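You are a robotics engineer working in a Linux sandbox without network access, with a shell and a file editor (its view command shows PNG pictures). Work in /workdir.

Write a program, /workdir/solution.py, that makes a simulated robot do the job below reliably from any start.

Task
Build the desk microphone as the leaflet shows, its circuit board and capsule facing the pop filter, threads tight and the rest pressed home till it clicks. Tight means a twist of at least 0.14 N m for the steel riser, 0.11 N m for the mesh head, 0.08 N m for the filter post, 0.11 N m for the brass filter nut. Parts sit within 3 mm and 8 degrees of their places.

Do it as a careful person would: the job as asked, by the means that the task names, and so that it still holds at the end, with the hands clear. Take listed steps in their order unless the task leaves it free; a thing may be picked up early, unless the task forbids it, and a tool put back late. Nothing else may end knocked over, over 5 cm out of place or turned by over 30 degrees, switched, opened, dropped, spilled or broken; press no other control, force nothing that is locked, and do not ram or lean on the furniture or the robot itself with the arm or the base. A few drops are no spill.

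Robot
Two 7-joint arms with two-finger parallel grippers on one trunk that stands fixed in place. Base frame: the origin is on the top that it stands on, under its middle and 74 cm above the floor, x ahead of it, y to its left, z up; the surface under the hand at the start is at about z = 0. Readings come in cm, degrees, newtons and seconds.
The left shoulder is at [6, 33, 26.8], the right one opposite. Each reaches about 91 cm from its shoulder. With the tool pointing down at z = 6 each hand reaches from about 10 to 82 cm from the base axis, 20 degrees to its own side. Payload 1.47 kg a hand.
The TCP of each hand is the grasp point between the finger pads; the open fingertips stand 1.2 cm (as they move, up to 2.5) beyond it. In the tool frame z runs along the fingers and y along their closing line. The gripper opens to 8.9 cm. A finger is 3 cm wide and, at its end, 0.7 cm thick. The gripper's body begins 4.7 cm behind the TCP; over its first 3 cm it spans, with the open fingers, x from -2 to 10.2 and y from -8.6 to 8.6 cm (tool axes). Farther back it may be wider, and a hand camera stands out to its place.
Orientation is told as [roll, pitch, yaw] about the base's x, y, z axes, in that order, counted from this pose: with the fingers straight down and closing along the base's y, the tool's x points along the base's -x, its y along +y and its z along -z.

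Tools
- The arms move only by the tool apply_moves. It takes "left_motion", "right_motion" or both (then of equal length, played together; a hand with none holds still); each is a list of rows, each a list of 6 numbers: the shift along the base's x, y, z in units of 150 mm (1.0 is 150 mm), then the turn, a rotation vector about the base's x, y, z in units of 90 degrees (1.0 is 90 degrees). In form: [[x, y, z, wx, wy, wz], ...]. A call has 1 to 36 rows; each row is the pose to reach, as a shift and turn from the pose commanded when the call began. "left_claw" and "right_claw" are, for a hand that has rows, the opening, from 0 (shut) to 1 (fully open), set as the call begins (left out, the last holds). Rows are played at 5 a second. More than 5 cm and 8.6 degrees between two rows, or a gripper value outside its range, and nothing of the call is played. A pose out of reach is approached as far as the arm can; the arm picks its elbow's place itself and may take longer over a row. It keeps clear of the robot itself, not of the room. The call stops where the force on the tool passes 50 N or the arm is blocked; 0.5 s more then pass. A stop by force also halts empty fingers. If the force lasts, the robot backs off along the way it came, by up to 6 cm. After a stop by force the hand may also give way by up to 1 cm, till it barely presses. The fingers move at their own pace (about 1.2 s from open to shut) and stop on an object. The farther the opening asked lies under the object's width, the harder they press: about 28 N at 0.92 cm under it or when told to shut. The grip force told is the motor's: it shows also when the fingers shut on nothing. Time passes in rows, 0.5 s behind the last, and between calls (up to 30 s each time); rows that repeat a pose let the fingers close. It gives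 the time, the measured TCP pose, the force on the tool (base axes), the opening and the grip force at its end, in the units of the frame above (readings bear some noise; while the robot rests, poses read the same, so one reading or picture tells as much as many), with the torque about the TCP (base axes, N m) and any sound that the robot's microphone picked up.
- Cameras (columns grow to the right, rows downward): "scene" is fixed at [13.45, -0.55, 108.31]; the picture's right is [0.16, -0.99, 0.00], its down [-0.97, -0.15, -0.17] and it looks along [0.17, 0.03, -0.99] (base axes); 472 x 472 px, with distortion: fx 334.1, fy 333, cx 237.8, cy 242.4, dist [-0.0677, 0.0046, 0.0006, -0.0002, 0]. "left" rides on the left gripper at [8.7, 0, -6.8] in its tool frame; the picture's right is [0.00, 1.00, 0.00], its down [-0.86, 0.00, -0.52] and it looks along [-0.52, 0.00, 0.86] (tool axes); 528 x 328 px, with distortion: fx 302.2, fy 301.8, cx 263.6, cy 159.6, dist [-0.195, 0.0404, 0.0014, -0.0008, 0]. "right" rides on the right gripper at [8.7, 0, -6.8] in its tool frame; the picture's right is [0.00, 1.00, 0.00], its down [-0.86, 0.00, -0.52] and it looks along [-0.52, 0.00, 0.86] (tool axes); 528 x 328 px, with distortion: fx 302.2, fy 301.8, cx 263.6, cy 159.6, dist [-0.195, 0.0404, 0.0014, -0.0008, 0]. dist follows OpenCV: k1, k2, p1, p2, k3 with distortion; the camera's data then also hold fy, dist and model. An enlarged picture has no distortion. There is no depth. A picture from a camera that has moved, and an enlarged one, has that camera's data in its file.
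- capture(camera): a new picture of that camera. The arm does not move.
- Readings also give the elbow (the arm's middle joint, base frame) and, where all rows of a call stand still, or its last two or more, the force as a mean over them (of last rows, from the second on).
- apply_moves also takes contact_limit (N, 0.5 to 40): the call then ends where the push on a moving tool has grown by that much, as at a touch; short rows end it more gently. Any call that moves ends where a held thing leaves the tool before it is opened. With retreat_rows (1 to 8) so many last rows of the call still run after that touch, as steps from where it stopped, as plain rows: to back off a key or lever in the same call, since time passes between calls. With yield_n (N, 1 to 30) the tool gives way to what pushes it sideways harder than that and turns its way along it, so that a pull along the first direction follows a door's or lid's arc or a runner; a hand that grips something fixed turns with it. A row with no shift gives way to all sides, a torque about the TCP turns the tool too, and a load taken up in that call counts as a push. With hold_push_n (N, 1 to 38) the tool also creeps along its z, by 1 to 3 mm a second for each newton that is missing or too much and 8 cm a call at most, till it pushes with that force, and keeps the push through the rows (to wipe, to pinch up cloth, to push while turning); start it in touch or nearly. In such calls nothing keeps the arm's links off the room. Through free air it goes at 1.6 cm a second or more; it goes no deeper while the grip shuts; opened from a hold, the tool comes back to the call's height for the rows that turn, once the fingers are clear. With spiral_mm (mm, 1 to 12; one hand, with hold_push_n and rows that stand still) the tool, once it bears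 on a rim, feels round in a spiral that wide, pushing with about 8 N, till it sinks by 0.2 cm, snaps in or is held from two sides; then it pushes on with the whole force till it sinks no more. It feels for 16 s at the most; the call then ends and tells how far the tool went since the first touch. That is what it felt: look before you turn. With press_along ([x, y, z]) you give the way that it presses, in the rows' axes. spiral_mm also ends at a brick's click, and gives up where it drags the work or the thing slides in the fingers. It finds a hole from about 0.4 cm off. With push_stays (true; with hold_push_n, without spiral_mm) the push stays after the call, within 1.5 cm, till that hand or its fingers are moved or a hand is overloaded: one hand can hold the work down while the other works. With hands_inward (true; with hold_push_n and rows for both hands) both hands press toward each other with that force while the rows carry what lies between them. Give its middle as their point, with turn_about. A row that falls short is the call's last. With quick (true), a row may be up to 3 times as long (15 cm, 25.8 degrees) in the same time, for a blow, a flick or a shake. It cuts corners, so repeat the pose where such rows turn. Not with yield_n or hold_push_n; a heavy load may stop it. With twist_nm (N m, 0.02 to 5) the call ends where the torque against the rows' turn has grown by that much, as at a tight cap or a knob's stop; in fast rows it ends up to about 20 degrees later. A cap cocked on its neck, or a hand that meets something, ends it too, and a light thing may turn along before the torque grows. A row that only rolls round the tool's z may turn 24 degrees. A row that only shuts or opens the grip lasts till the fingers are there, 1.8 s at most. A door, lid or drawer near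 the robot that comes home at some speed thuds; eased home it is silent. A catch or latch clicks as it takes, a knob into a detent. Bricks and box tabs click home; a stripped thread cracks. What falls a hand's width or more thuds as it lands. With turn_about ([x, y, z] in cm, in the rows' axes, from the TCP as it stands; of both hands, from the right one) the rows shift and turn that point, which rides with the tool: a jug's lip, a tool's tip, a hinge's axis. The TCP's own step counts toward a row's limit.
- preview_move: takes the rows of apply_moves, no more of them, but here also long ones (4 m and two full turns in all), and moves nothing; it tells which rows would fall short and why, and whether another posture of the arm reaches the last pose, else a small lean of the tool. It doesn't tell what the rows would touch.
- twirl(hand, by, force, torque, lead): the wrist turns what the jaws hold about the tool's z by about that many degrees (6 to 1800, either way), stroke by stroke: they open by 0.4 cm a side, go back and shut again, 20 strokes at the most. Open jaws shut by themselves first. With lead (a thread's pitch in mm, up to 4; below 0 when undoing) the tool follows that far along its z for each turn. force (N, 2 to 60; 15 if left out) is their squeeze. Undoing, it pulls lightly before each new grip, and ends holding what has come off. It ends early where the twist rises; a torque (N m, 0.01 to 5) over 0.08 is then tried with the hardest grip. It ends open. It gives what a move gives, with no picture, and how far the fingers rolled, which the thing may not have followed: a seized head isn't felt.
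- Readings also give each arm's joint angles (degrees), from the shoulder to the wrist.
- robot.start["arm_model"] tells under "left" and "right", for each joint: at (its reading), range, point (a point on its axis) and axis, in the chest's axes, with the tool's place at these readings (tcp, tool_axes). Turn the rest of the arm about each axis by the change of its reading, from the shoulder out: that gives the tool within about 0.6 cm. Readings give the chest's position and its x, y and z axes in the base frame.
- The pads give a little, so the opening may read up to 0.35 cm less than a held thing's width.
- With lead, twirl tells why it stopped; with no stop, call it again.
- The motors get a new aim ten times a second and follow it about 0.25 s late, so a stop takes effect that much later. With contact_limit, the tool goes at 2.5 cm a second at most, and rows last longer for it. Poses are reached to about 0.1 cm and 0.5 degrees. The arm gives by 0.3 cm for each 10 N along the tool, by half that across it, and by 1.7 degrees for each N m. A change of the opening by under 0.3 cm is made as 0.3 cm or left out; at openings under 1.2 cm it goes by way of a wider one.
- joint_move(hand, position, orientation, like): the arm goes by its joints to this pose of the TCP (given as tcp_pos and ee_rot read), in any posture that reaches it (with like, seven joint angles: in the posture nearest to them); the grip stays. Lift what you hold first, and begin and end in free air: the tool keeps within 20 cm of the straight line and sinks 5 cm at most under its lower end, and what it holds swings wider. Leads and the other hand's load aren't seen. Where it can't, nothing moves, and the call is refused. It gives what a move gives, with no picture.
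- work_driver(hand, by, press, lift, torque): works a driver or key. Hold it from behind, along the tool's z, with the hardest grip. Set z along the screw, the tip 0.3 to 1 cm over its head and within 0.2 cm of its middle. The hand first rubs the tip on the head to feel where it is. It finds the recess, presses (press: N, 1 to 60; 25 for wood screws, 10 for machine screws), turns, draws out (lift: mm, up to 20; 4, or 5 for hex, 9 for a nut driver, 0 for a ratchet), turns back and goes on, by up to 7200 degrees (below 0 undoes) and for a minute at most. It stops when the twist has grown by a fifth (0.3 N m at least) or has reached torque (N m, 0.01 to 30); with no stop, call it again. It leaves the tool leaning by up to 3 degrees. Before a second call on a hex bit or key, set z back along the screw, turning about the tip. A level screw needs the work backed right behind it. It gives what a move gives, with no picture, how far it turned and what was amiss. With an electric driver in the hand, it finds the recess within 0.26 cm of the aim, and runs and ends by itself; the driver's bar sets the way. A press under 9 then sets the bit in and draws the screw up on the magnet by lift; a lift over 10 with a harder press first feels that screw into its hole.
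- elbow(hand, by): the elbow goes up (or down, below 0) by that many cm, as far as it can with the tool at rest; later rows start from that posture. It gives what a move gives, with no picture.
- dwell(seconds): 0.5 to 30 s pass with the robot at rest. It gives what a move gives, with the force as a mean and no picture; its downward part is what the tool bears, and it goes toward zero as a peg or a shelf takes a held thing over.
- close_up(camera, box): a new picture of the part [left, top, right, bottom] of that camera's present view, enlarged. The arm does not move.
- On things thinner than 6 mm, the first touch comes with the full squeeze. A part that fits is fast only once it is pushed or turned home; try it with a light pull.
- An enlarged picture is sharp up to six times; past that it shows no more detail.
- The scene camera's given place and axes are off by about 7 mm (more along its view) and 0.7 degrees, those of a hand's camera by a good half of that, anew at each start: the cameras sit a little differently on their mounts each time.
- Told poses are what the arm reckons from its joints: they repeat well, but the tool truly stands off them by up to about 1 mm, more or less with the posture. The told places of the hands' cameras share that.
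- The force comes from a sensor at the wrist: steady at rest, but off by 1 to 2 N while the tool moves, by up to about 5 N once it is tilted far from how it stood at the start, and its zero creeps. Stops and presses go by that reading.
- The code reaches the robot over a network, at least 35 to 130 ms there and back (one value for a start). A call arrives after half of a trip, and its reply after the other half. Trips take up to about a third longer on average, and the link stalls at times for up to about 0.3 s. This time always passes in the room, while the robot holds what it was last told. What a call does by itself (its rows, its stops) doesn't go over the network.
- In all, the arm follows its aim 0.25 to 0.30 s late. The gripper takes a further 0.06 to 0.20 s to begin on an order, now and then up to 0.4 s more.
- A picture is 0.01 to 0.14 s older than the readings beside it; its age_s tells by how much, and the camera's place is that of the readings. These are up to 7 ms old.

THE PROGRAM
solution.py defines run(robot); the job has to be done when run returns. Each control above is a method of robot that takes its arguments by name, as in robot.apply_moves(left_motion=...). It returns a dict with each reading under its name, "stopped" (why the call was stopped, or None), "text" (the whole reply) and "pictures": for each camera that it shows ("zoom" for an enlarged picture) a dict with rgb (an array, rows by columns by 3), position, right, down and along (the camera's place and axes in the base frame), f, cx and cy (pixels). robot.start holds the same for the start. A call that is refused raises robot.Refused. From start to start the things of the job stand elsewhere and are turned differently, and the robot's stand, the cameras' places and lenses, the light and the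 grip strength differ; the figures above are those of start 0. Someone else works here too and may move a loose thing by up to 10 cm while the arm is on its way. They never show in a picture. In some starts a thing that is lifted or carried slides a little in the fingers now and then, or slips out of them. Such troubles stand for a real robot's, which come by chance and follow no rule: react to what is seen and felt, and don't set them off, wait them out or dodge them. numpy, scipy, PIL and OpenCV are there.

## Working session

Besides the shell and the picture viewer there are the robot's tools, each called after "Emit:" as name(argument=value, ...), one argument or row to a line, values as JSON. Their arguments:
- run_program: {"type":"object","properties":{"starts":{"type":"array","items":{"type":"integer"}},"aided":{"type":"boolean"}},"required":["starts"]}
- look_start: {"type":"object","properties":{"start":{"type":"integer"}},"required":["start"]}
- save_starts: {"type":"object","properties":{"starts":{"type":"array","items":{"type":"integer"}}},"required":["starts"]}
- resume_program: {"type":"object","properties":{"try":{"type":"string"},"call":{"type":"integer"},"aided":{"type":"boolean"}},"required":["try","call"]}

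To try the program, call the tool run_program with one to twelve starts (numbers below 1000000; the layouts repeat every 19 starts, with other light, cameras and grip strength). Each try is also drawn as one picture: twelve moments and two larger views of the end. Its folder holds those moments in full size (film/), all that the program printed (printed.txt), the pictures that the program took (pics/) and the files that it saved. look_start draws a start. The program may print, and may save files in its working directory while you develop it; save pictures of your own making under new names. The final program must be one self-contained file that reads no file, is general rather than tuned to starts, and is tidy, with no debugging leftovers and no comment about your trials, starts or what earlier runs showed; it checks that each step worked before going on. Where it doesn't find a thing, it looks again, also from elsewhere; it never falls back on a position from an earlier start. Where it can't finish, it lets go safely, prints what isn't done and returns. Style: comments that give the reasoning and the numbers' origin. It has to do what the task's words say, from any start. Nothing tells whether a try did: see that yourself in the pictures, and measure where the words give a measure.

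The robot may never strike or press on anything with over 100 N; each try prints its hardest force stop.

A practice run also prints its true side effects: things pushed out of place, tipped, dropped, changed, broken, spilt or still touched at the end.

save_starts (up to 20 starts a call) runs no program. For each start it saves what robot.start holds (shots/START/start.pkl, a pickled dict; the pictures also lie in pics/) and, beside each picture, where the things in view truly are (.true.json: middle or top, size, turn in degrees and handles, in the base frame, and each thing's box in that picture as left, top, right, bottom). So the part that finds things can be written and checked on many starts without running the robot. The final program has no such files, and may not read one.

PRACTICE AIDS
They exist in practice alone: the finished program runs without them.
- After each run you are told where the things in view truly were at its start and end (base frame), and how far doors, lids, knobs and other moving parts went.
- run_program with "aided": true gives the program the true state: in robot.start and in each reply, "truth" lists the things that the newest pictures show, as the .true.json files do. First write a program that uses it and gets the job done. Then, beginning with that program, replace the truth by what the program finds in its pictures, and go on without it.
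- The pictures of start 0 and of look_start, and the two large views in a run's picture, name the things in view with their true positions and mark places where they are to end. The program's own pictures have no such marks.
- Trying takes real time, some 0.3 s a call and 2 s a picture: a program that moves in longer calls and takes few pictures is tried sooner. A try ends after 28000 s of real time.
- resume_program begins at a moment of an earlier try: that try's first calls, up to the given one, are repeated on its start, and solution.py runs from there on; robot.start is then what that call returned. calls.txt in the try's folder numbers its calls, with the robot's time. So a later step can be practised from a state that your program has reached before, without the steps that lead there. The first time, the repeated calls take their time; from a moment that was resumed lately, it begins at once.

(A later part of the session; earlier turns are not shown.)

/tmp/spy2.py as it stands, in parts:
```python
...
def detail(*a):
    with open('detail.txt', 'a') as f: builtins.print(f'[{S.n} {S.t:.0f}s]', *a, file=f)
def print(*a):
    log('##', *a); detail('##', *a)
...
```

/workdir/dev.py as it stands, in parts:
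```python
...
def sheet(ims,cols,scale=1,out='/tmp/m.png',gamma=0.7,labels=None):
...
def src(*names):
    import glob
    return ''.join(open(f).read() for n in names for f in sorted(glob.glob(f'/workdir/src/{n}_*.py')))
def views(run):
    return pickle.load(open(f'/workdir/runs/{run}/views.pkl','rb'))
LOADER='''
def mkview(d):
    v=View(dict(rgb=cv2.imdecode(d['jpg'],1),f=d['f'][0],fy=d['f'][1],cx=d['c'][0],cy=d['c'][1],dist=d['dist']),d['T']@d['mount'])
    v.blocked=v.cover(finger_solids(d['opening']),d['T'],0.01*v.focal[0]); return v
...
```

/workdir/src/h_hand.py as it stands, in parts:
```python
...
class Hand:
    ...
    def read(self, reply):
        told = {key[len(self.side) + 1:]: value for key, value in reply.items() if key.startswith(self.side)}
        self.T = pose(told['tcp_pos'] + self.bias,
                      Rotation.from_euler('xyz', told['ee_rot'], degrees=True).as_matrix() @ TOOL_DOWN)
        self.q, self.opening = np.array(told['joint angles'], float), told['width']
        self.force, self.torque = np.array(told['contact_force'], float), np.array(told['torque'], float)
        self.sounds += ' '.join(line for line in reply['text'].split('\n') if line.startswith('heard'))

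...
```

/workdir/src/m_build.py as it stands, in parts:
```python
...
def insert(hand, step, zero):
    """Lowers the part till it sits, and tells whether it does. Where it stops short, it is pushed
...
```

```bash
cd /workdir && ls start0/pics runs/034_start5 && grep -n "pf " runs/034_start15/detail.txt | awk '{print}' | sed -e 's/\[ *[-0-9. ]*\] F/F/' | cut -c1-60,150-400 | head -5
```

```text
runs/034_start5:
calls.txt
clutter.npy
detail.txt
film
film.png
log.txt
pics
printed.txt
solution.py
views.pkl

start0/pics:
000_left.json
000_left.png
000_right.json
000_right.png
000_scene.json
000_scene.png
121:[177 293s] withdraw a l 5 {} [33.95 -1.12 36.04] F [-0.3
122:[178 295s] take a l 1 {'left_claw': 1.0} [33.95 -1.12 36.0, 11)]
123:[179 297s] take j l 0 {} [26.71 -9.43 36.01] F [-0.4  0.
124:[183 301s] take a l 11 {'left_claw': 0.43} [26.57 -9.49 55.0, 11)]
125:[186 303s] take a l 2 {} [26.53 -9.54 10.01] F [-0.4 -0.
```

```bash
cd /workdir && cat > /tmp/nd.py <<'E'
import re,sys
for s,a in [(2,360),(16,358),(14,331)]:
    print('==',s)
    for l in open(f'runs/034_start{s}/detail.txt'):
        n=int(re.match(r'\[(\d+)',l).group(1))
        if n>=a and 'pf ' in l:
            m=re.match(r'\[(\d+) \d+s\] (\S+) . . (\d+) (\{.*\}) \[(.*?)\] \[(.*?)\] F \[(.*?)\] tz (\S+) w (\S+) \| (.*?\]) (\S+) (\S+).*pf (.*)',l)
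            if m: print(m[1],m[2][:7],m[3],'P' if 'hold' in m[4] else ' ', 'yaw',m[6].split()[-1],'z',m[5].split()[-1],'F',' '.join(m[7].split()),'tz',m[8],'w',m[9],'nut',m[11],m[13])
E
python3 /tmp/nd.py
```

```text
== 2
361 square_ 1   yaw -77.9 z 24.97 F 0.3 -0.1 0. tz 0.0 w 3.04 nut 94.0 [(-44.0, 0), (13.0, 1)]
362 square_ 6   yaw -45.8 z 24.99 F 0.3 -0.4 0. tz -0.01 w 3.04 nut 94.0 [(-44.0, 0), (13.0, 1)]
363 regrip 11   yaw -45.9 z 17.92 F 0.3 -0.2 0. tz -0.01 w 3.04 nut 94.0 [(-44.0, 0), (13.0, 1)]
364 regrip 1   yaw -45.9 z 17.96 F 2.1 1.9 -0.1 tz -0.01 w 2.08 nut 94.0 [(-44.0, 0), (13.0, 1)]
365 run_dow 11 P yaw -105.3 z 17.95 F 0.3 -0.5 2.8 tz 0.0 w 2.08 nut 36.0 [(-44.0, 0), (12.0, 0)]
366 regrip 1   yaw -105.3 z 17.77 F 0.6 -0.2 0. tz -0.01 w 3.08 nut 36.0 [(-44.0, 0), (12.0, 0)]
367 regrip 7   yaw -46. z 17.99 F 0.4 -0.2 -0.2 tz -0.01 w 3.08 nut 36.0 [(-44.0, 0), (12.0, 0)]
368 regrip 1   yaw -46. z 18. F 0.6 -0.1 0.2 tz 0.0 w 2.08 nut 36.0 [(-44.0, 0), (12.0, 0)]
369 run_dow 11 P yaw -105.6 z 17.98 F -2.9 -0.8 3.4 tz 0.01 w 2.08 nut -24.0 [(-44.0, 0), (12.0, 0)]
370 regrip 1   yaw -105.6 z 17.98 F 0.4 0. 0.1 tz -0.01 w 3.08 nut -24.0 [(-44.0, 0), (12.0, 0)]
371 regrip 7   yaw -46. z 17.87 F 0.3 -0.2 0.2 tz -0.01 w 3.08 nut -24.0 [(-44.0, 0), (12.0, 0)]
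372 regrip 1   yaw -46. z 17.87 F -0.7 -1.1 0.2 tz -0.01 w 1.96 nut -24.0 [(-44.0, 0), (12.0, 0)]
373 run_dow 11 P yaw -48.5 z 17.87 F 0.1 -0.8 0.3 tz -0.04 w 1.96 nut -27.0 [(-44.0, 0), (12.0, 0)]
374 regrip 1   yaw -48.5 z 17.86 F 0.3 -0.2 0.1 tz -0.01 w 3.08 nut -27.0 [(-44.0, 0), (12.0, 0)]
375 regrip 5   yaw -45.5 z 17.95 F 0.3 -0.2 0.1 tz -0.01 w 3.08 nut -27.0 [(-44.0, 0), (12.0, 0)]
376 regrip 1   yaw -45.6 z 17.95 F 0.3 -0.1 0. tz -0.05 w 1.99 nut -27.0 [(-44.0, 0), (12.0, 0)]
377 draw_up 3   yaw -49.6 z 17.95 F 0.2 0. -0.1 tz 0.02 w 1.96 nut -29.0 [(-44.0, 0), (12.0, 0)]
378 draw_up 3   yaw -51.5 z 17.95 F 0.4 -0.1 0. tz 0.02 w 1.96 nut -30.0 [(-44.0, 0), (12.0, 0)]
379 draw_up 3   yaw -53.7 z 17.94 F 0.4 0.1 -0.2 tz 0.03 w 1.96 nut -32.0 [(-44.0, 0), (12.0, 0)]
380 draw_up 3   yaw -54.6 z 17.94 F 0.2 -0.2 0. tz 0.03 w 1.96 nut -33.0 [(-44.0, 0), (12.0, 0)]
381 draw_up 3   yaw -56.1 z 17.94 F 0.1 -0.5 0.1 tz 0.04 w 1.96 nut -35.0 [(-44.0, 0), (12.0, 0)]
382 regrip 1   yaw -56.1 z 17.94 F 0.3 -0.1 -0.1 tz 0.0 w 3.08 nut -35.0 [(-44.0, 0), (12.0, 0)]
383 regrip 5   yaw -46. z 17.94 F 0.4 -0.3 0. tz -0.01 w 3.08 nut -35.0 [(-44.0, 0), (12.0, 0)]
384 regrip 1   yaw -46. z 17.95 F 1.3 0.8 0.2 tz -0.02 w 2.04 nut -35.0 [(-44.0, 0), (12.0, 0)]
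385 draw_up 3   yaw -49.7 z 17.94 F 0.4 0.4 0.1 tz -0.01 w 2.04 nut -35.0 [(-44.0, 0), (12.0, 0)]
386 draw_up 3   yaw -54.2 z 17.94 F 0.5 -0.3 0.2 tz -0.05 w 1.96 nut -34.0 [(-44.0, 0), (12.0, 0)]
387 draw_up 3   yaw -57.8 z 17.94 F 0.4 0.2 0.1 tz 0.05 w 1.96 nut -36.0 [(-44.0, 0), (12.0, 0)]
388 draw_up 3   yaw -61.9 z 17.94 F 0.5 0.2 0.3 tz 0.04 w 1.96 nut -40.0 [(-45.0, 0), (12.0, 0)]
389 draw_up 3   yaw -65.8 z 17.94 F 0.5 0.1 0.2 tz 0.06 w 1.92 nut -44.0 [(-47.0, 0), (10.0, 0)]
390 draw_up 3   yaw -69.8 z 17.93 F 0.4 0. 0.3 tz 0.07 w 1.92 nut -47.0 [(-49.0, 0), (8.0, 0)]
391 draw_up 3   yaw -74. z 17.93 F 0.2 -0.2 0.2 tz 0.06 w 1.92 nut -52.0 [(-53.0, 0), (4.0, 0)]
392 draw_up 3   yaw -77.8 z 17.93 F 0.7 -0.1 0.2 tz 0.07 w 1.92 nut -55.0 [(-55.0, 0), (2.0, 0)]
393 draw_up 3   yaw -81.9 z 17.93 F 0.2 -0.2 0.2 tz 0.1 w 1.92 nut -59.0 [(-55.0, 0), (2.0, 0)]
394 draw_up 3   yaw -85.9 z 17.93 F 0.4 0. 0.3 tz 0.12 w 1.96 nut -62.0 [(-55.0, 0), (2.0, 0)]
395 draw_up 3   yaw -88.2 z 17.93 F 0.6 0. 0. tz 0.13 w 1.96 nut -65.0 [(-55.0, 0), (2.0, 0)]
396 draw_up 3   yaw -90.3 z 17.93 F 0.4 0.1 0.2 tz 0.14 w 1.96 nut -66.0 [(-55.0, 0), (2.0, 0)]
397 draw_up 3   yaw -91.6 z 17.93 F 0.6 -0.1 0.1 tz 0.12 w 1.96 nut -67.0 [(-55.0, 0), (2.0, 0)]
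398 draw_up 3   yaw -94.1 z 17.93 F 0.7 0.1 0.2 tz 0.17 w 1.96 nut -70.0 [(-55.0, 0), (2.0, 0)]
399 build_i 1   yaw -94.6 z 17.95 F 0.5 -0.1 0. tz -0.01 w 3.08 nut -70.0 [(-55.0, 0), (2.0, 0)]
400 build_i 2   yaw -94.6 z 19.8 F 0.3 -0.1 0. tz -0.01 w 3.08 nut -70.0 [(-55.0, 0), (2.0, 0)]
401 build_i 2   yaw -94.6 z 24.3 F 0.3 0. -0.2 tz 0.0 w 3.08 nut -70.0 [(-55.0, 0), (2.0, 0)]
402 build_i 1   yaw -94.6 z 24.31 F 0.4 -0.2 0. tz -0.01 w 7.15 nut -70.0 [(-55.0, 0), (2.0, 0)]
406 withdra 5   yaw -94.7 z 36.06 F 0.4 0.1 -0.1 tz -0.01 w 7.15 nut -70.0 [(-55.0, 0), (2.0, 0)]
407 park 0   yaw 54.8 z 40.77 F 0.4 -0.3 0.2 tz -0.01 w 7.15 nut -70.0 [(-55.0, 0), (2.0, 0)]
== 16
359 square_ 1   yaw 130.2 z 24.98 F 0.8 -0.3 0.2 tz 0.0 w 2.96 nut 110.0 [(-102.0, 0), (-139.0, 1)]
360 square_ 6   yaw 161.4 z 25.01 F 0.6 -0.3 0.6 tz -0.01 w 2.96 nut 110.0 [(-102.0, 0), (-139.0, 1)]
361 regrip 12   yaw 161.3 z 17.96 F 0.8 -0.1 0.2 tz 0.0 w 2.96 nut 110.0 [(-102.0, 0), (-139.0, 1)]
362 regrip 1   yaw 161.3 z 17.99 F 0.6 -2.6 0.5 tz 0.0 w 2.07 nut 110.0 [(-102.0, 0), (-139.0, 1)]
363 run_dow 12 P yaw 101.4 z 17.99 F 1.6 -3.3 1.5 tz 0.01 w 2.07 nut 49.0 [(-102.0, 0), (-140.0, 0)]
364 regrip 1   yaw 101.4 z 17.88 F 0.8 -0.2 0.2 tz -0.01 w 2.96 nut 49.0 [(-102.0, 0), (-140.0, 0)]
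365 regrip 7   yaw 160.9 z 17.9 F 0.6 -0.1 0.4 tz -0.01 w 2.96 nut 49.0 [(-102.0, 0), (-140.0, 0)]
366 regrip 1   yaw 160.9 z 17.9 F 0.7 0. 0.5 tz 0.01 w 1.97 nut 49.0 [(-102.0, 0), (-140.0, 0)]
367 run_dow 11 P yaw 120.4 z 17.89 F 0.8 0.8 1.2 tz -0.05 w 1.97 nut 9.0 [(-102.0, 0), (-140.0, 0)]
368 regrip 1   yaw 120.4 z 17.88 F 0.7 0.4 0.2 tz -0.01 w 2.96 nut 9.0 [(-102.0, 0), (-140.0, 0)]
369 regrip 6   yaw 161.3 z 17.95 F 0.4 -0.1 0.2 tz 0.0 w 2.96 nut 9.0 [(-102.0, 0), (-140.0, 0)]
370 regrip 1   yaw 161.4 z 17.94 F 0.3 -1.1 0.3 tz 0.04 w 2.01 nut 9.0 [(-102.0, 0), (-140.0, 0)]
371 draw_up 3   yaw 157.7 z 17.94 F 0.3 -1. 0.5 tz 0.03 w 2.01 nut 5.0 [(-102.0, 0), (-140.0, 0)]
372 draw_up 3   yaw 155.5 z 17.94 F 0.8 -0.9 0.4 tz 0.04 w 2.01 nut 2.0 [(-102.0, 0), (-140.0, 0)]
373 draw_up 3   yaw 154.3 z 17.94 F 1.5 -3. 0.3 tz 0.06 w 2.01 nut 1.0 [(-102.0, 0), (-140.0, 0)]
374 regrip 1   yaw 154.3 z 17.92 F 0.9 0.1 0.3 tz 0.0 w 2.99 nut 1.0 [(-102.0, 0), (-140.0, 0)]
375 regrip 5   yaw 161.2 z 17.92 F 0.5 -0.1 0.3 tz -0.01 w 2.99 nut 1.0 [(-102.0, 0), (-140.0, 0)]
376 regrip 1   yaw 161.1 z 17.92 F 0.6 0. 0.3 tz -0.03 w 1.97 nut 1.0 [(-102.0, 0), (-140.0, 0)]
377 draw_up 3   yaw 157. z 17.92 F 1.4 -0.2 0.4 tz 0.03 w 1.97 nut -2.0 [(-102.0, 0), (-140.0, 0)]
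378 draw_up 3   yaw 153.2 z 17.92 F 0.8 0. 0.1 tz 0.03 w 1.97 nut -5.0 [(-102.0, 0), (-140.0, 0)]
379 draw_up 3   yaw 149.2 z 17.92 F 0.9 0.2 0.3 tz 0.09 w 1.97 nut -9.0 [(-102.0, 0), (-140.0, 0)]
380 draw_up 3   yaw 145.3 z 17.92 F 1.1 0.4 0.6 tz 0.06 w 1.9 nut -12.0 [(-104.0, 0), (-142.0, 0)]
381 draw_up 3   yaw 141.4 z 17.92 F 1.1 0.1 0.2 tz 0.08 w 1.9 nut -16.0 [(-107.0, 0), (-145.0, 0)]
382 draw_up 3   yaw 137.4 z 17.92 F 0.6 0.3 0.2 tz 0.08 w 1.9 nut -20.0 [(-107.0, 0), (-146.0, 0)]
383 draw_up 3   yaw 133.1 z 17.92 F 0.7 0.2 0.7 tz 0.09 w 1.97 nut -24.0 [(-107.0, 0), (-146.0, 0)]
384 draw_up 3   yaw 129.2 z 17.92 F 0.5 0.1 0.6 tz 0.14 w 1.97 nut -27.0 [(-107.0, 0), (-146.0, 0)]
385 draw_up 3   yaw 127.8 z 17.92 F 0.7 0.3 0.5 tz 0.12 w 1.97 nut -28.0 [(-107.0, 0), (-146.0, 0)]
386 draw_up 3   yaw 125.4 z 17.92 F 1. 0. 0.8 tz 0.18 w 1.97 nut -30.0 [(-107.0, 0), (-146.0, 0)]
387 build_i 1   yaw 124.8 z 17.91 F 0.7 0.1 0.6 tz -0.01 w 2.96 nut -31.0 [(-107.0, 0), (-146.0, 0)]
388 build_i 2   yaw 124.8 z 19.78 F 0.5 0. 0.5 tz -0.01 w 2.96 nut -31.0 [(-107.0, 0), (-146.0, 0)]
389 build_i 2   yaw 124.8 z 24.27 F 0.6 -0.1 0.3 tz -0.01 w 2.96 nut -31.0 [(-107.0, 0), (-146.0, 0)]
390 build_i 1   yaw 124.9 z 24.28 F 0.8 0.1 0.3 tz -0.01 w 7.17 nut -31.0 [(-107.0, 0), (-146.0, 0)]
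394 withdra 5   yaw 124.9 z 36.02 F 0.6 -0.1 0.2 tz -0.02 w 7.17 nut -31.0 [(-107.0, 0), (-146.0, 0)]
395 park 0   yaw -55. z 40.82 F 1. 0.2 0.3 tz -0.02 w 7.17 nut -31.0 [(-107.0, 0), (-146.0, 0)]
== 14
332 square_ 1   yaw 84.5 z 25.07 F -0.5 0.6 0.2 tz 0.01 w 2.95 nut -147.0 [(65.0, 0), (175.0, 1)]
333 square_ 6   yaw 114.4 z 24.91 F -0.2 0.5 0.5 tz 0.0 w 2.95 nut -147.0 [(65.0, 0), (175.0, 1)]
334 regrip 11   yaw 114.8 z 18.08 F -0.6 0.5 0.5 tz 0.0 w 2.95 nut -147.0 [(65.0, 0), (175.0, 1)]
335 regrip 1   yaw 114.8 z 18.1 F 0.3 0.9 0.4 tz -0.01 w 2.09 nut -147.0 [(65.0, 0), (175.0, 1)]
336 run_dow 12 P yaw 54.3 z 18.08 F -1.2 -0.4 2.8 tz 0.0 w 2.09 nut 153.0 [(65.0, 0), (174.0, 0)]
337 regrip 1   yaw 54.3 z 17.96 F -0.5 0.7 0.6 tz -0.01 w 2.95 nut 153.0 [(65.0, 0), (174.0, 0)]
338 regrip 7   yaw 114.4 z 17.97 F -0.6 0.5 0.5 tz 0.0 w 2.95 nut 153.0 [(65.0, 0), (174.0, 0)]
339 regrip 1   yaw 114.4 z 17.98 F -0.1 0.5 0.5 tz 0.01 w 2.09 nut 153.0 [(65.0, 0), (174.0, 0)]
340 run_dow 11 P yaw 58.2 z 17.96 F -0.1 -0.1 0.5 tz -0.04 w 2.09 nut 96.0 [(65.0, 0), (174.0, 0)]
341 regrip 1   yaw 58.2 z 17.95 F -0.4 0.4 0.3 tz 0.0 w 2.95 nut 96.0 [(65.0, 0), (174.0, 0)]
342 regrip 7   yaw 114.5 z 18.03 F -0.1 0.5 0.4 tz -0.01 w 2.95 nut 96.0 [(65.0, 0), (174.0, 0)]
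343 regrip 1   yaw 114.6 z 18.02 F -1.7 -0.3 1. tz 0.03 w 2.0 nut 96.0 [(65.0, 0), (174.0, 0)]
344 draw_up 3   yaw 110.8 z 18.02 F -0.9 0.4 0.4 tz 0.05 w 2.0 nut 92.0 [(65.0, 0), (174.0, 0)]
345 regrip 1   yaw 110.8 z 18.02 F -0.1 1.1 0.1 tz 0.0 w 3.0 nut 92.0 [(65.0, 0), (174.0, 0)]
346 regrip 5   yaw 114.3 z 18. F -0.6 0.9 0.4 tz -0.01 w 3.0 nut 92.0 [(65.0, 0), (174.0, 0)]
347 regrip 1   yaw 114.3 z 18.01 F 0.3 1.3 0. tz -0.01 w 1.92 nut 92.0 [(65.0, 0), (174.0, 0)]
348 draw_up 3   yaw 110.4 z 18. F 0.1 0.9 0.4 tz 0.04 w 1.92 nut 88.0 [(65.0, 0), (174.0, 0)]
349 draw_up 3   yaw 106.3 z 18. F 0.1 1.1 0.3 tz 0.05 w 1.92 nut 84.0 [(65.0, 0), (174.0, 0)]
350 draw_up 3   yaw 102.3 z 18. F 1.6 2.8 0.7 tz 0.07 w 1.92 nut 80.0 [(65.0, 0), (174.0, 0)]
351 draw_up 3   yaw 98.4 z 18. F -0.2 1.1 0.1 tz 0.05 w 1.92 nut 76.0 [(63.0, 0), (172.0, 0)]
352 draw_up 3   yaw 94.4 z 18. F 0.3 0.8 0.2 tz 0.08 w 1.92 nut 72.0 [(62.0, 0), (170.0, 0)]
353 draw_up 3   yaw 90.6 z 18. F 1.6 2.5 0.5 tz 0.1 w 1.96 nut 69.0 [(62.0, 0), (170.0, 0)]
354 draw_up 3   yaw 86.6 z 18. F 1.9 2.4 0.7 tz 0.13 w 1.96 nut 65.0 [(62.0, 0), (170.0, 0)]
355 draw_up 3   yaw 84.7 z 18. F 0.3 1.2 1.5 tz 0.13 w 1.96 nut 64.0 [(62.0, 0), (170.0, 0)]
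356 draw_up 3   yaw 82.6 z 18. F 0. 0.7 0.8 tz 0.16 w 1.96 nut 62.0 [(62.0, 0), (170.0, 0)]
357 build_i 1   yaw 82.1 z 18.01 F -0.1 0.3 0.2 tz -0.01 w 2.95 nut 62.0 [(62.0, 0), (170.0, 0)]
358 build_i 2   yaw 82.1 z 19.92 F -0.7 0.6 0.2 tz -0.01 w 2.95 nut 62.0 [(62.0, 0), (170.0, 0)]
359 build_i 2   yaw 82. z 24.33 F -0.5 0.5 0.4 tz -0.01 w 2.95 nut 62.0 [(62.0, 0), (170.0, 0)]
360 build_i 1   yaw 82. z 24.34 F -0.9 0.4 0.1 tz -0.01 w 7.24 nut 62.0 [(62.0, 0), (170.0, 0)]
364 withdra 5   yaw 82. z 36.06 F -0.4 0.6 0.2 tz -0.01 w 7.24 nut 62.0 [(62.0, 0), (170.0, 0)]
365 park 0   yaw 54.9 z 40.76 F -0.5 0.7 0.3 tz -0.01 w 7.24 nut 62.0 [(62.0, 0), (170.0, 0)]
```

View /workdir/runs/034_start5/film.png

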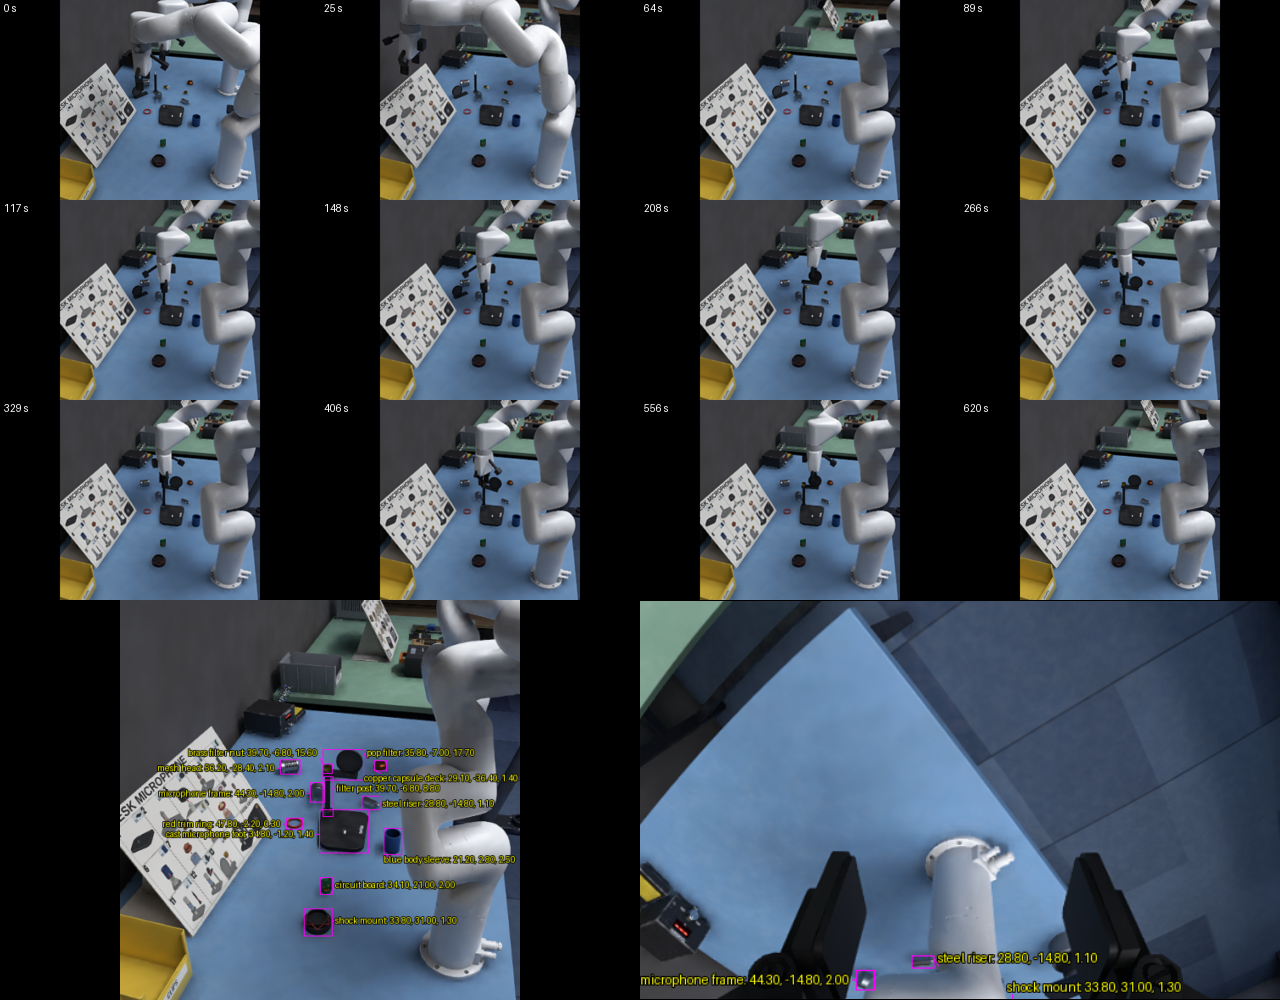

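```bash
cd /workdir && cat > /tmp/nd.py <<'E'
import re,sys
for s in [2,5,12,13,14,15,16,18]:
    print('==',s)
    last=None; prevline=None
    for l in open(f'runs/034_start{s}/detail.txt'):
        if '## post' in l: print(l.strip())
        if 'pf ' in l:
            m=re.match(r'\[(\d+) \d+s\] (\S+) . . (\d+) (\{.*\}) \[(.*?)\] \[(.*?)\] F \[(.*?)\] tz (\S+) w (\S+) \| (.*?\]) (\S+) (\S+).*pf (.*)',l)
            if m:
                pf=eval(m[13])
                if len(pf)==2:
                    if pf[0][0]!=last: print(m[1],m[2][:7],m[3],'P' if 'hold' in m[4] else ' ', 'yaw',m[6].split()[-1],'F',' '.join(m[7].split()),'tz',m[8],'w',m[9],'nut',m[11],m[13])
                    last=pf[0][0]
E
python3 /tmp/nd.py
```

```text
== 2
[109 184s] ## post True turned 1088 twist 0.15
169 withdra 5   yaw -70.6 F 0. -0.1 -0.3 tz 0.0 w 1.6 nut -132.0 [(-46.0, 0), (22.0, 11)]
191 insert 6 P yaw -45.8 F 0. 3.8 -1.6 tz -0.11 w 1.96 nut -26.0 [(-44.0, 1), (26.0, 12)]
226 run_dow 4 P yaw -105.6 F -4.2 3.5 0.2 tz -0.01 w 2.08 nut 158.0 [(-45.0, 0), (30.0, 11)]
233 regrip 1   yaw -45.6 F 4.3 4.7 0.1 tz -0.02 w 2.08 nut 97.0 [(-44.0, 0), (31.0, 11)]
388 draw_up 3   yaw -61.9 F 0.5 0.2 0.3 tz 0.04 w 1.96 nut -40.0 [(-45.0, 0), (12.0, 0)]
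389 draw_up 3   yaw -65.8 F 0.5 0.1 0.2 tz 0.06 w 1.92 nut -44.0 [(-47.0, 0), (10.0, 0)]
390 draw_up 3   yaw -69.8 F 0.4 0. 0.3 tz 0.07 w 1.92 nut -47.0 [(-49.0, 0), (8.0, 0)]
391 draw_up 3   yaw -74. F 0.2 -0.2 0.2 tz 0.06 w 1.92 nut -52.0 [(-53.0, 0), (4.0, 0)]
392 draw_up 3   yaw -77.8 F 0.7 -0.1 0.2 tz 0.07 w 1.92 nut -55.0 [(-55.0, 0), (2.0, 0)]
== 5
[109 179s] ## post True turned 1083 twist 0.15
138 withdra 5   yaw -177.8 F -0.2 0. -0.1 tz -0.01 w 1.59 nut 72.0 [(-92.0, 0), (-88.0, 11)]
160 insert 6 P yaw 30.1 F -0.4 3.9 -0.9 tz -0.13 w 2.0 nut -87.0 [(-90.0, 0), (-86.0, 11)]
362 draw_up 3   yaw 5.9 F 1.7 -3.2 0.3 tz -0.01 w 1.93 nut -106.0 [(-91.0, 0), (-89.0, 0)]
== 12
[118 192s] ## post True turned 1100 twist 0.16
154 take 11   yaw 149.9 F -0.3 -0.2 0. tz 0.01 w 3.85 nut -52.0 [(-98.0, 0), (-94.0, 11)]
190 insert 6 P yaw -154.3 F -5.2 0.7 2.4 tz -0.03 w 2.07 nut 78.0 [(-99.0, 1), (-94.0, 10)]
== 13
[111 196s] ## post True turned 1086 twist 0.16
140 withdra 5   yaw -107.1 F 0. 0.2 0.2 tz 0.0 w 1.59 nut -83.0 [(-117.0, 0), (-15.0, 11)]
== 14
[112 202s] ## post True turned 1083 twist 0.15
141 withdra 5   yaw 85.3 F 0. 0.5 0.2 tz -0.01 w 1.6 nut 164.0 [(65.0, 0), (174.0, 11)]
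351 draw_up 3   yaw 98.4 F -0.2 1.1 0.1 tz 0.05 w 1.92 nut 76.0 [(63.0, 0), (172.0, 0)]
352 draw_up 3   yaw 94.4 F 0.3 0.8 0.2 tz 0.08 w 1.92 nut 72.0 [(62.0, 0), (170.0, 0)]
== 15
[119 195s] ## post True turned 1082 twist 0.15
177 withdra 5   yaw 114.6 F -0.3 0. -0.4 tz -0.01 w 1.61 nut 81.0 [(154.0, 0), (-155.0, 11)]
436 draw_up 3   yaw 136.5 F 0.5 0.1 0.1 tz 0.05 w 2.08 nut 87.0 [(153.0, 0), (-156.0, 0)]
438 draw_up 3   yaw 128.6 F -0.2 0. -0.1 tz 0.08 w 2.08 nut 80.0 [(152.0, 0), (-158.0, 0)]
439 draw_up 3   yaw 124.7 F 0.1 0. 0. tz 0.06 w 2.08 nut 76.0 [(149.0, 0), (-161.0, 0)]
== 16
[111 181s] ## post True turned 1102 twist 0.16
161 withdra 5   yaw 132.3 F -0.3 0.2 0.6 tz 0.0 w 1.6 nut -36.0 [(-101.0, 0), (-138.0, 11)]
182 insert 6 P yaw 161.3 F 0.9 3.9 2.1 tz 0.01 w 1.9 nut 4.0 [(-102.0, 0), (-140.0, 11)]
380 draw_up 3   yaw 145.3 F 1.1 0.4 0.6 tz 0.06 w 1.9 nut -12.0 [(-104.0, 0), (-142.0, 0)]
381 draw_up 3   yaw 141.4 F 1.1 0.1 0.2 tz 0.08 w 1.9 nut -16.0 [(-107.0, 0), (-145.0, 0)]
== 18
[157 283s] ## post True turned 1092 twist 0.16
316 withdra 5   yaw -91.9 F 0.2 0.2 0.8 tz 0.0 w 1.6 nut -4.0 [(-62.0, 0), (-2.0, 11)]
336 insert 6 P yaw 114.9 F -0.9 0.4 4.9 tz 0.02 w 1.92 nut 2.0 [(-61.0, 0), (-2.0, 11)]
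```

```bash
cd /workdir && cat > /tmp/nd.py <<'E'
import re,sys
for s in [2,14,16,13]:
    print('==',s)
    L=open(f'runs/034_start{s}/detail.txt').readlines()
    k=[i for i,l in enumerate(L) if '## post' in l][0]
    for l in L[k-20:k+3]:
            m=re.match(r'\[(\d+) \d+s\] (\S+) . . (\d+) (\{.*\}) \[(.*?)\] \[(.*?)\] F \[(.*?)\] tz (\S+) w (\S+) \| (.*?\]) (\S+) (\S+)',l)
            if m: print(m[1],m[2][:7],m[3],'P' if 'hold' in m[4] else ' ', 'yaw',m[6].split()[-1],'F',' '.join(m[7].split()),'tz',m[8],'w',m[9],'post',m[11])
E
python3 /tmp/nd.py
```

```text
== 2
90 run_dow 27 P yaw 65. F 0.2 3.1 3. tz 0.0 w 1.4 post 137.0
91 regrip 1   yaw 64.9 F 0.1 0. -0.2 tz 0.0 w 2.4 post 137.0
92 regrip 11   yaw -145.2 F 0.2 0.1 -0.3 tz 0.01 w 2.4 post 137.0
93 regrip 1   yaw -145.2 F -1.7 2.5 0. tz 0.01 w 1.36 post 137.0
94 run_dow 27 P yaw 64.5 F 5.9 2.5 1.8 tz 0.02 w 1.36 post -13.0
95 regrip 1   yaw 64.5 F 0.1 0.1 -0.2 tz 0.01 w 2.4 post -13.0
96 regrip 11   yaw -145.2 F 0.2 0.1 -0.4 tz -0.01 w 2.4 post -13.0
97 regrip 1   yaw -145.3 F 2. -2.4 0.2 tz -0.02 w 1.4 post -13.0
98 run_dow 26 P yaw -165.9 F 1.3 -0.1 0.6 tz -0.07 w 1.4 post -34.0
99 regrip 1   yaw -165.8 F 0. 0.3 -0.2 tz -0.01 w 2.4 post -34.0
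100 regrip 5   yaw -145.3 F -0.1 0. -0.1 tz 0.0 w 2.4 post -34.0
101 regrip 1   yaw -145.4 F 0.9 -1.1 0.2 tz -0.01 w 1.4 post -34.0
102 draw_up 3   yaw -148.9 F 0. -0.2 -0.1 tz 0.05 w 1.4 post -37.0
103 regrip 1   yaw -149.4 F -0.1 -0.1 0. tz -0.01 w 2.4 post -37.0
104 regrip 5   yaw -145.4 F 0. 0.2 0. tz -0.01 w 2.4 post -37.0
105 regrip 1   yaw -145.1 F -0.3 0.2 -0.1 tz 0.01 w 1.4 post -37.0
106 draw_up 3   yaw -148.8 F -0.2 0.1 -0.1 tz 0.1 w 1.4 post -41.0
107 draw_up 3   yaw -152.7 F -0.8 0.5 0.1 tz 0.12 w 1.4 post -45.0
108 draw_up 3   yaw -155.8 F -3.5 0.9 0.5 tz 0.14 w 1.4 post -48.0
109 build_i 1   yaw -156.3 F 0.1 -0.2 -0.3 tz -0.01 w 2.4 post -48.0
110 build_i 6   yaw -156.3 F 0. 0.1 -0.4 tz -0.01 w 2.4 post -48.0
112 withdra 7   yaw -156.3 F -0.2 0. 0. tz -0.02 w 2.4 post -100.0
== 14
93 regrip 1   yaw -105.4 F -0.7 0.3 0.1 tz 0.01 w 1.4 post -121.0
94 run_dow 27 P yaw 104.2 F -2.5 -1.8 1.9 tz 0.02 w 1.4 post 89.0
95 regrip 1   yaw 104.6 F -0.3 0.1 -0.3 tz 0.0 w 2.39 post 89.0
96 regrip 11   yaw -105.4 F -0.4 -0.1 -0.2 tz 0.0 w 2.39 post 89.0
97 regrip 1   yaw -105.5 F 0.9 -0.1 -0.3 tz -0.01 w 1.4 post 89.0
98 run_dow 26 P yaw -111.7 F 0.3 -0.1 0.5 tz -0.03 w 1.4 post 83.0
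99 regrip 1   yaw -111.7 F -0.2 0.6 0.1 tz 0.0 w 2.39 post 83.0
100 regrip 5   yaw -105.6 F -0.1 0.1 -0.1 tz 0.01 w 2.39 post 83.0
101 regrip 1   yaw -105.6 F -0.2 0.3 -0.3 tz 0.02 w 1.4 post 83.0
102 draw_up 3   yaw -109.2 F 0.1 -0.2 -0.4 tz 0.05 w 1.4 post 79.0
103 draw_up 3   yaw -111.1 F 0. 0.6 0. tz 0.08 w 1.4 post 77.0
104 regrip 1   yaw -111.6 F -0.2 0.5 -0.2 tz 0.0 w 2.39 post 77.0
105 regrip 5   yaw -105.4 F -0.3 0.6 -0.1 tz 0.0 w 2.39 post 77.0
106 regrip 1   yaw -105.4 F -0.8 0.5 -0.4 tz 0.0 w 1.4 post 77.0
107 draw_up 3   yaw -108.9 F 0.2 0.4 0.3 tz 0.09 w 1.4 post 74.0
108 draw_up 3   yaw -112.9 F 0.3 0.5 -0.2 tz 0.08 w 1.4 post 72.0
109 draw_up 3   yaw -117.1 F -0.3 -0.6 -0.1 tz 0.1 w 1.4 post 71.0
110 draw_up 3   yaw -121.1 F 0.1 -0.1 -0.4 tz 0.12 w 1.36 post 69.0
111 draw_up 3   yaw -124.9 F -0.1 0.1 -0.1 tz 0.15 w 1.36 post 66.0
112 build_i 1   yaw -125.4 F -0.3 0.2 -0.3 tz 0.0 w 2.39 post 65.0
113 build_i 6   yaw -125.4 F -0.4 0.1 -0.2 tz -0.01 w 2.39 post 65.0
115 withdra 7   yaw -125.4 F 0.1 0.5 -0.4 tz 0.0 w 2.39 post -164.0
== 16
92 regrip 1   yaw -158.3 F -1.3 1.2 0. tz 0.02 w 1.39 post 88.0
93 run_dow 27 P yaw 51.7 F -1.9 -0.2 3.4 tz 0.02 w 1.39 post -62.0
94 regrip 1   yaw 51.7 F -0.5 0.3 0.1 tz 0.01 w 2.41 post -62.0
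95 regrip 11   yaw -158.6 F -0.4 0.4 -0.3 tz 0.01 w 2.41 post -62.0
96 regrip 1   yaw -158.6 F -0.4 0.2 -0.1 tz 0.02 w 1.39 post -63.0
97 run_dow 26 P yaw 175.3 F -0.8 -0.5 -0.1 tz -0.07 w 1.39 post -89.0
98 regrip 1   yaw 175.8 F -0.6 0.1 -0.2 tz 0.0 w 2.41 post -89.0
99 regrip 6   yaw -158.5 F -0.4 0.4 0. tz 0.0 w 2.41 post -89.0
100 regrip 1   yaw -158.5 F -0.2 0.5 -0.1 tz 0.0 w 1.39 post -89.0
101 draw_up 3   yaw -162.3 F -0.8 -0.2 0.4 tz 0.07 w 1.39 post -92.0
102 regrip 1   yaw -162.8 F -0.7 0. 0.3 tz 0.0 w 2.41 post -93.0
103 regrip 5   yaw -158.2 F -0.3 -0.2 0.5 tz 0.0 w 2.41 post -93.0
104 regrip 1   yaw -158.2 F -0.5 -0.3 0.2 tz 0.01 w 1.39 post -93.0
105 draw_up 3   yaw -161.9 F -1.6 -0.8 2.8 tz 0.12 w 1.39 post -96.0
106 draw_up 3   yaw -165.7 F -1.5 -0.9 2.8 tz 0.14 w 1.39 post -100.0
107 draw_up 3   yaw -167.7 F -0.8 -0.9 2.8 tz 0.13 w 1.39 post -101.0
108 draw_up 3   yaw -171.1 F -0.7 -0.5 2.2 tz 0.11 w 1.39 post -101.0
109 draw_up 3   yaw -175. F -0.8 -1. 2.7 tz 0.1 w 1.39 post -101.0
110 draw_up 3   yaw -179.1 F -0.3 -0.7 3. tz 0.16 w 1.36 post -101.0
111 build_i 1   yaw -179.1 F -0.4 0.2 0.1 tz 0.0 w 2.41 post -101.0
112 build_i 6   yaw -179.1 F -0.6 0.1 0. tz 0.0 w 2.41 post -101.0
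114 withdra 7   yaw -179.1 F -0.8 -0.2 0. tz 0.0 w 2.41 post 104.0
== 13
92 regrip 11   yaw -156.4 F 0. 0.3 0.1 tz 0.0 w 2.41 post 61.0
93 regrip 1   yaw -156.4 F 0.1 -0.7 0.3 tz -0.01 w 1.41 post 61.0
94 run_dow 26 P yaw 53.9 F -2.8 -3.9 2.6 tz 0.02 w 1.41 post -89.0
95 regrip 1   yaw 53.9 F -0.1 0.1 -0.1 tz 0.0 w 2.41 post -89.0
96 regrip 11   yaw -156.5 F 0.1 0.1 0. tz 0.0 w 2.41 post -89.0
97 regrip 1   yaw -156.4 F -0.7 2.7 0.1 tz 0.01 w 1.41 post -89.0
98 run_dow 26 P yaw -167.6 F -0.8 0.9 0.8 tz -0.08 w 1.41 post -100.0
99 regrip 1   yaw -167.6 F 0.1 0.2 0.2 tz 0.0 w 2.41 post -100.0
100 regrip 5   yaw -156.2 F 0.2 0.2 0.3 tz 0.01 w 2.41 post -100.0
101 regrip 1   yaw -156.2 F 0.1 0.3 0.4 tz 0.01 w 1.37 post -100.0
102 draw_up 3   yaw -160.3 F -0.1 0.3 0.2 tz 0.09 w 1.37 post -104.0
103 regrip 1   yaw -160.3 F -0.1 0.3 0.3 tz 0.01 w 2.41 post -104.0
104 regrip 5   yaw -156.4 F 0. 0. 0.2 tz 0.02 w 2.41 post -104.0
105 regrip 1   yaw -156. F 0.1 0.1 0.2 tz 0.06 w 1.41 post -104.0
106 draw_up 3   yaw -160.2 F 0.2 0.1 0.4 tz 0.11 w 1.41 post -108.0
107 draw_up 3   yaw -164. F 0.3 -0.4 0.2 tz 0.11 w 1.37 post -110.0
108 draw_up 3   yaw -168. F 0.2 -0.3 0.4 tz 0.14 w 1.37 post -113.0
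109 draw_up 3   yaw -171.9 F 0.9 -2.4 0.5 tz 0.12 w 1.37 post -116.0
110 draw_up 3   yaw -175.9 F 1.6 -2.6 0.2 tz 0.18 w 1.41 post -117.0
111 build_i 1   yaw -176.4 F 0. 0.2 0.3 tz 0.01 w 2.41 post -117.0
112 build_i 6   yaw -176.4 F -0.2 0.1 0.2 tz 0.0 w 2.41 post -117.0
114 withdra 7   yaw -176.4 F -0.1 0. 0.2 tz 0.0 w 2.41 post 30.0
```

```bash
cd /workdir && cat dev.py state.py sub.py mk2.sh; for s in 3 8 17; do echo == $s; awk '/TAKE filter/,/TAKE nut/' runs/034_start$s/log.txt | cut -c1-150 | head -24; done
```

```text
import pickle,glob,numpy as np,cv2
from PIL import Image
np.set_printoptions(precision=3,suppress=True,linewidth=170)
def data(run):
    D=pickle.load(open(run+'/data.pkl','rb'))
    for d in D: d['z']['rgb']=cv2.imdecode(d['z']['rgb'],1)
    return D
def sheet(ims,cols,scale=1,out='/tmp/m.png',gamma=0.7,labels=None):
    ims=[np.array(i) for i in ims]
    ims=[cv2.resize((255*(i/255.)**gamma).astype(np.uint8),None,fx=scale,fy=scale,interpolation=cv2.INTER_AREA if scale<1 else cv2.INTER_CUBIC) for i in ims]
    h=max(i.shape[0] for i in ims); w=max(i.shape[1] for i in ims)
    W=np.zeros((h*((len(ims)+cols-1)//cols),w*cols,3),np.uint8)
    for k,i in enumerate(ims):
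        if i.ndim==2: i=np.dstack([i]*3)
        if labels: i=cv2.putText(np.ascontiguousarray(i),str(labels[k]),(2,11),0,.4,(255,255,0),1)
        W[k//cols*h:k//cols*h+i.shape[0],k%cols*w:k%cols*w+i.shape[1]]=i
    Image.fromarray(W).save(out)
def src(*names):
    import glob
    return ''.join(open(f).read() for n in names for f in sorted(glob.glob(f'/workdir/src/{n}_*.py')))
def views(run):
    return pickle.load(open(f'/workdir/runs/{run}/views.pkl','rb'))
LOADER='''
def mkview(d):
    v=View(dict(rgb=cv2.imdecode(d['jpg'],1),f=d['f'][0],fy=d['f'][1],cx=d['c'][0],cy=d['c'][1],dist=d['dist']),d['T']@d['mount'])
    v.blocked=v.cover(finger_solids(d['opening']),d['T'],0.01*v.focal[0]); return v
def draw(v,solids,T,im=None,col=(255,0,0),others=()):
    im=v.rgb.copy() if im is None else im
    p,_=edges_of(solids,v,others)[1](T)
    for u in v.project(p).round().astype(int): cv2.circle(im,tuple(u.tolist()),1,col,-1) if abs(u).max()<5000 else 0
    return im
'''
# rebuild the program's belief at call n of a run, for planner tests
from plansim import *
def state(run,n):
    s=int(run.split('start')[1])%19; b=fake(s); d=[d for d in views(run) if d['n']<=n][-1]
    for P in [b.foot]+list(b.loose):
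        if P.name in d['seats']: b.built_in(P)
        else: P.T=d['poses'][P.name]
    C=b.clutter; C.filled=f=np.load(f'runs/{run}/clutter.npy'); C.balls=balls(C.cells[f&~binary_erosion(f,border_value=1)],0.8*CELL)
    return b
def why(b,part,grips):
    for hand in b.hands:
        things=b.things(hand,[part])
        for g in grips(part):
            room=gap(g.T,hand_shape(g.width+LEAST_SLACK),things)
            print(hand.side,g.T[:3,3].round(1),'yaw %.0f lean %.0f room %.1f'%(yaw_of(g.T),angle_between(g.T[:3,2],-Z),room),len(hand.postures(g.T)))
def sub(f,a,b):
    import glob
    f=glob.glob(f'/workdir/src/{f}_*.py')[0] if len(f)==1 else f
    s=open(f).read(); assert s.count(a)==1,(f,a[:60],s.count(a)); open(f,'w').write(s.replace(a,b))
def between(f,a,b,new):
    import glob
    f=glob.glob(f'/workdir/src/{f}_*.py')[0] if len(f)==1 else f
    s=open(f).read(); assert s.count(a)==1,(f,a,s.count(a)); i=s.index(a); j=s.index(b,i+1) if b else len(s); open(f,'w').write(s[:i]+new+s[j:])
#!/bin/sh
# ./mk2.sh [extra files] -> solution.py = src pieces + extras
cd /workdir; cat src/[a-z]_*.py "$@" > solution.py
== 3
[111 183s] TAKE filter left next_grips at [ 39.6 -19.3   6.3] yaw 25 lean 0 w 0.56/2.36
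[121 197s]    confirm filter True 11 1.27 [0.19 0.   0.05] tilt 0.0/0 yaw -0.3
[124 205s]    taken w 0.55 [0.15 0.04 0.07] tilt 0.0/0 yaw -0.3
[128 215s]    foot 0.83 [ 0.21 -0.12  0.21] tilt 0.4/0 yaw -0.1
[129 215s]    held 0.44 [ 0.22 -0.08  0.03] tilt 0.4/1 yaw -0.0 -> [-0.01 -0.08  0.1 ] tilt 2.0/1 yaw -0.0
[130 215s]    target 0.33 [ 0.31 -0.02  0.35]
[156 346s]    inserted False in 24 calls; z 0.65 [-1.34 -0.18  1.03] tilt 0.6/23
[158 348s]    foot 0.64 [ 0.2  -0.08  0.21] tilt 0.4/0 yaw -0.2
[159 348s] ## Setback: the filter doesn't sit in the fingers as it should.
[168 370s]    put down ['[-0.5   1.8  -0.04] tilt 0.0/0 yaw -0.3[26. 45.  4.]']
[168 370s] TAKE filter left next_grips at [25.8 45.9  6.3] yaw -255 lean 0 w 0.56/2.36
[178 380s]    confirm filter True 11 1.27 [0.13 0.05 0.05] tilt 0.0/0 yaw -0.6
[178 380s] ## Setback: the filter lies otherwise than it seemed.
[178 380s] TAKE filter left next_grips at [26.3 43.9  6.3] yaw -256 lean 0 w 0.56/2.36
[188 389s]    confirm filter True 11 1.32 [0.11 0.04 0.05] tilt 0.0/0 yaw -0.5
[191 397s]    taken w 0.55 [0.11 0.07 0.05] tilt 0.2/0 yaw -0.5
[195 405s]    foot 0.85 [ 0.22 -0.09  0.21] tilt 0.5/0 yaw -0.1
[196 405s]    held 0.45 [ 0.21 -0.06  0.04] tilt 0.2/1 yaw -0.4 -> [ 0.03 -0.08  0.14] tilt 3.0/1 yaw -0.4
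[197 405s]    target 0.43 [0.37 0.01 0.35]
[223 535s]    inserted False in 24 calls; z 1.04 [-1.17 -0.12  0.81] tilt 0.4/17 yaw -0.2
[225 537s]    foot 0.48 [ 0.1  -0.06  0.21] tilt 0.4/0 yaw -2.4
[226 537s]    held 0.24 [-1.03 -0.13  0.8 ] tilt 2.9/20 -> [-1.15 -0.03  1.15] tilt 14.0/20
[227 537s]    target 0.02 [ 0.1  -0.06  0.35]
[245 620s]    inserted True in 16 calls; z -0.28 [-1.88  0.02  2.11] tilt 3.7/27
== 8
[110 188s] TAKE filter right next_grips at [ 61.1 -12.2   6.3] yaw -124 lean 0 w 0.56/2.36
[118 198s]    identify [ 70. -34.] None
[121 202s]    confirm filter True 11 1.34 [ 0.08 -0.09  0.05] tilt 0.1/0 yaw 0.3
[124 210s]    taken w 0.55 [ 0.08 -0.05  0.05] tilt 0.1/0 yaw 0.2
[127 215s]    foot 0.73 [-0.14 -0.08  0.22] tilt 0.2/0 yaw 0.5
[128 215s]    held 0.52 [-0.01 -0.06  0.02] tilt 0.3/1 yaw 0.0 -> [-0.08 -0.07  0.14] tilt 0.8/1 yaw 0.0
[129 215s]    target 0.46 [ 0.23 -0.09  0.34]
[155 345s]    inserted False in 24 calls; z 0.56 [-1.1  -0.17  0.89] tilt 0.8/20
[157 347s]    foot 0.46 [-0.1  -0.14  0.22] tilt 0.2/0 yaw -0.5
[158 347s]    held 0.21 [-1.05 -0.2   0.79] tilt 0.6/20 -> [-0.71 -0.12  0.7 ] tilt 1.0/20
[159 347s]    target 0.05 [-0.36 -0.29  0.34]
[173 417s]    inserted True in 12 calls; z 0.16 [-1.05  0.02  1.13] tilt 0.6/28
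[175 420s]    MOVES head [34.8, -2.7, 2.1] -> [34.7, -5.3, 2.1] tilt 90 build_in/let_go
[176 421s]    MOVES head [34.7, -5.3, 2.1] -> [34.4, -10.2, 2.1] tilt 90 build_in/let_go
[176 421s]    BUILT filter [ 2.07  8.12 16.45] tilt 0.2/97
[176 421s] BACK 120
[176 421s] TAKE nut right next_grips at [24.5  6.   3. ] yaw -140 lean 0 w 2.00/3.80
== 17
[111 181s] TAKE filter right next_grips at [ 49.  -22.6   6.3] yaw 40 lean 0 w 0.56/2.36
[121 190s]    confirm filter True 11 1.33 [-0.14 -0.09  0.05] tilt 0.1/0 yaw -0.4
[124 198s]    taken w 0.55 [-0.17 -0.08 -0.01] tilt 0.1/0 yaw -0.4
[128 208s]    foot 0.79 [0.11 0.09 0.21] tilt 0.3/0 yaw 0.4
[129 208s]    held 0.55 [ 0.09  0.14 -0.56] tilt 0.4/1 yaw 0.3 -> [-0.14  0.11  0.31] tilt 1.5/1 yaw 0.3
[130 208s]    target 0.28 [0.29 0.17 0.35]
[156 338s]    inserted False in 24 calls; z 0.42 [-1.11  0.11  1.01] tilt 0.1/17 yaw -0.1
[158 340s]    foot 0.74 [0.12 0.1  0.21] tilt 0.4/0 yaw -0.4
[159 340s]    held 0.24 [-1.1   0.15  1.04] tilt 1.2/18 yaw 0.1 -> [-1.03  0.14  2.2 ] tilt 6.3/18 yaw 0.2
[160 340s]    target -0.00 [0.07 0.3  0.36]
[165 351s]    inserted True in 3 calls; z -0.17 [-1.02  0.17  2.2 ] tilt 0.5/12 yaw 0.3
[167 353s]    HEARD heard: thud build_in/let_go
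[168 355s]    BUILT filter [ 0.75  1.09 10.67] tilt 0.4/90
[168 355s] BACK 120
[168 355s] TAKE nut right next_grips at [ 49.4 -40.5   3. ] yaw -180 lean 0 w 2.00/3.80
```

```bash
cd /workdir && cat > /tmp/t.py <<'E'
from dev import *
exec(src(*'abcdefghijklm')); exec(LOADER)
ims=[];lab=[]
for s,n in [(3,129),(8,128),(17,129),(5,None)]:
    V=views(f'034_start{s}')
    if n is None: n=[d['n'] for d in V if d['tag'].endswith('measure_held') and d['part']=='filter'][0]
    for d in V:
        if d['n'] in (n,n+1):
            v=mkview(d); ims.append(v.rgb); lab.append(f"{s} {d['n']} {d['tag'][-14:]}")
sheet(ims,2,labels=lab,gamma=0.5)
E
python3 -c "import sys; sys.path.insert(0,'.'); exec(open('/tmp/t.py').read())"
```

```text
(no output)
```

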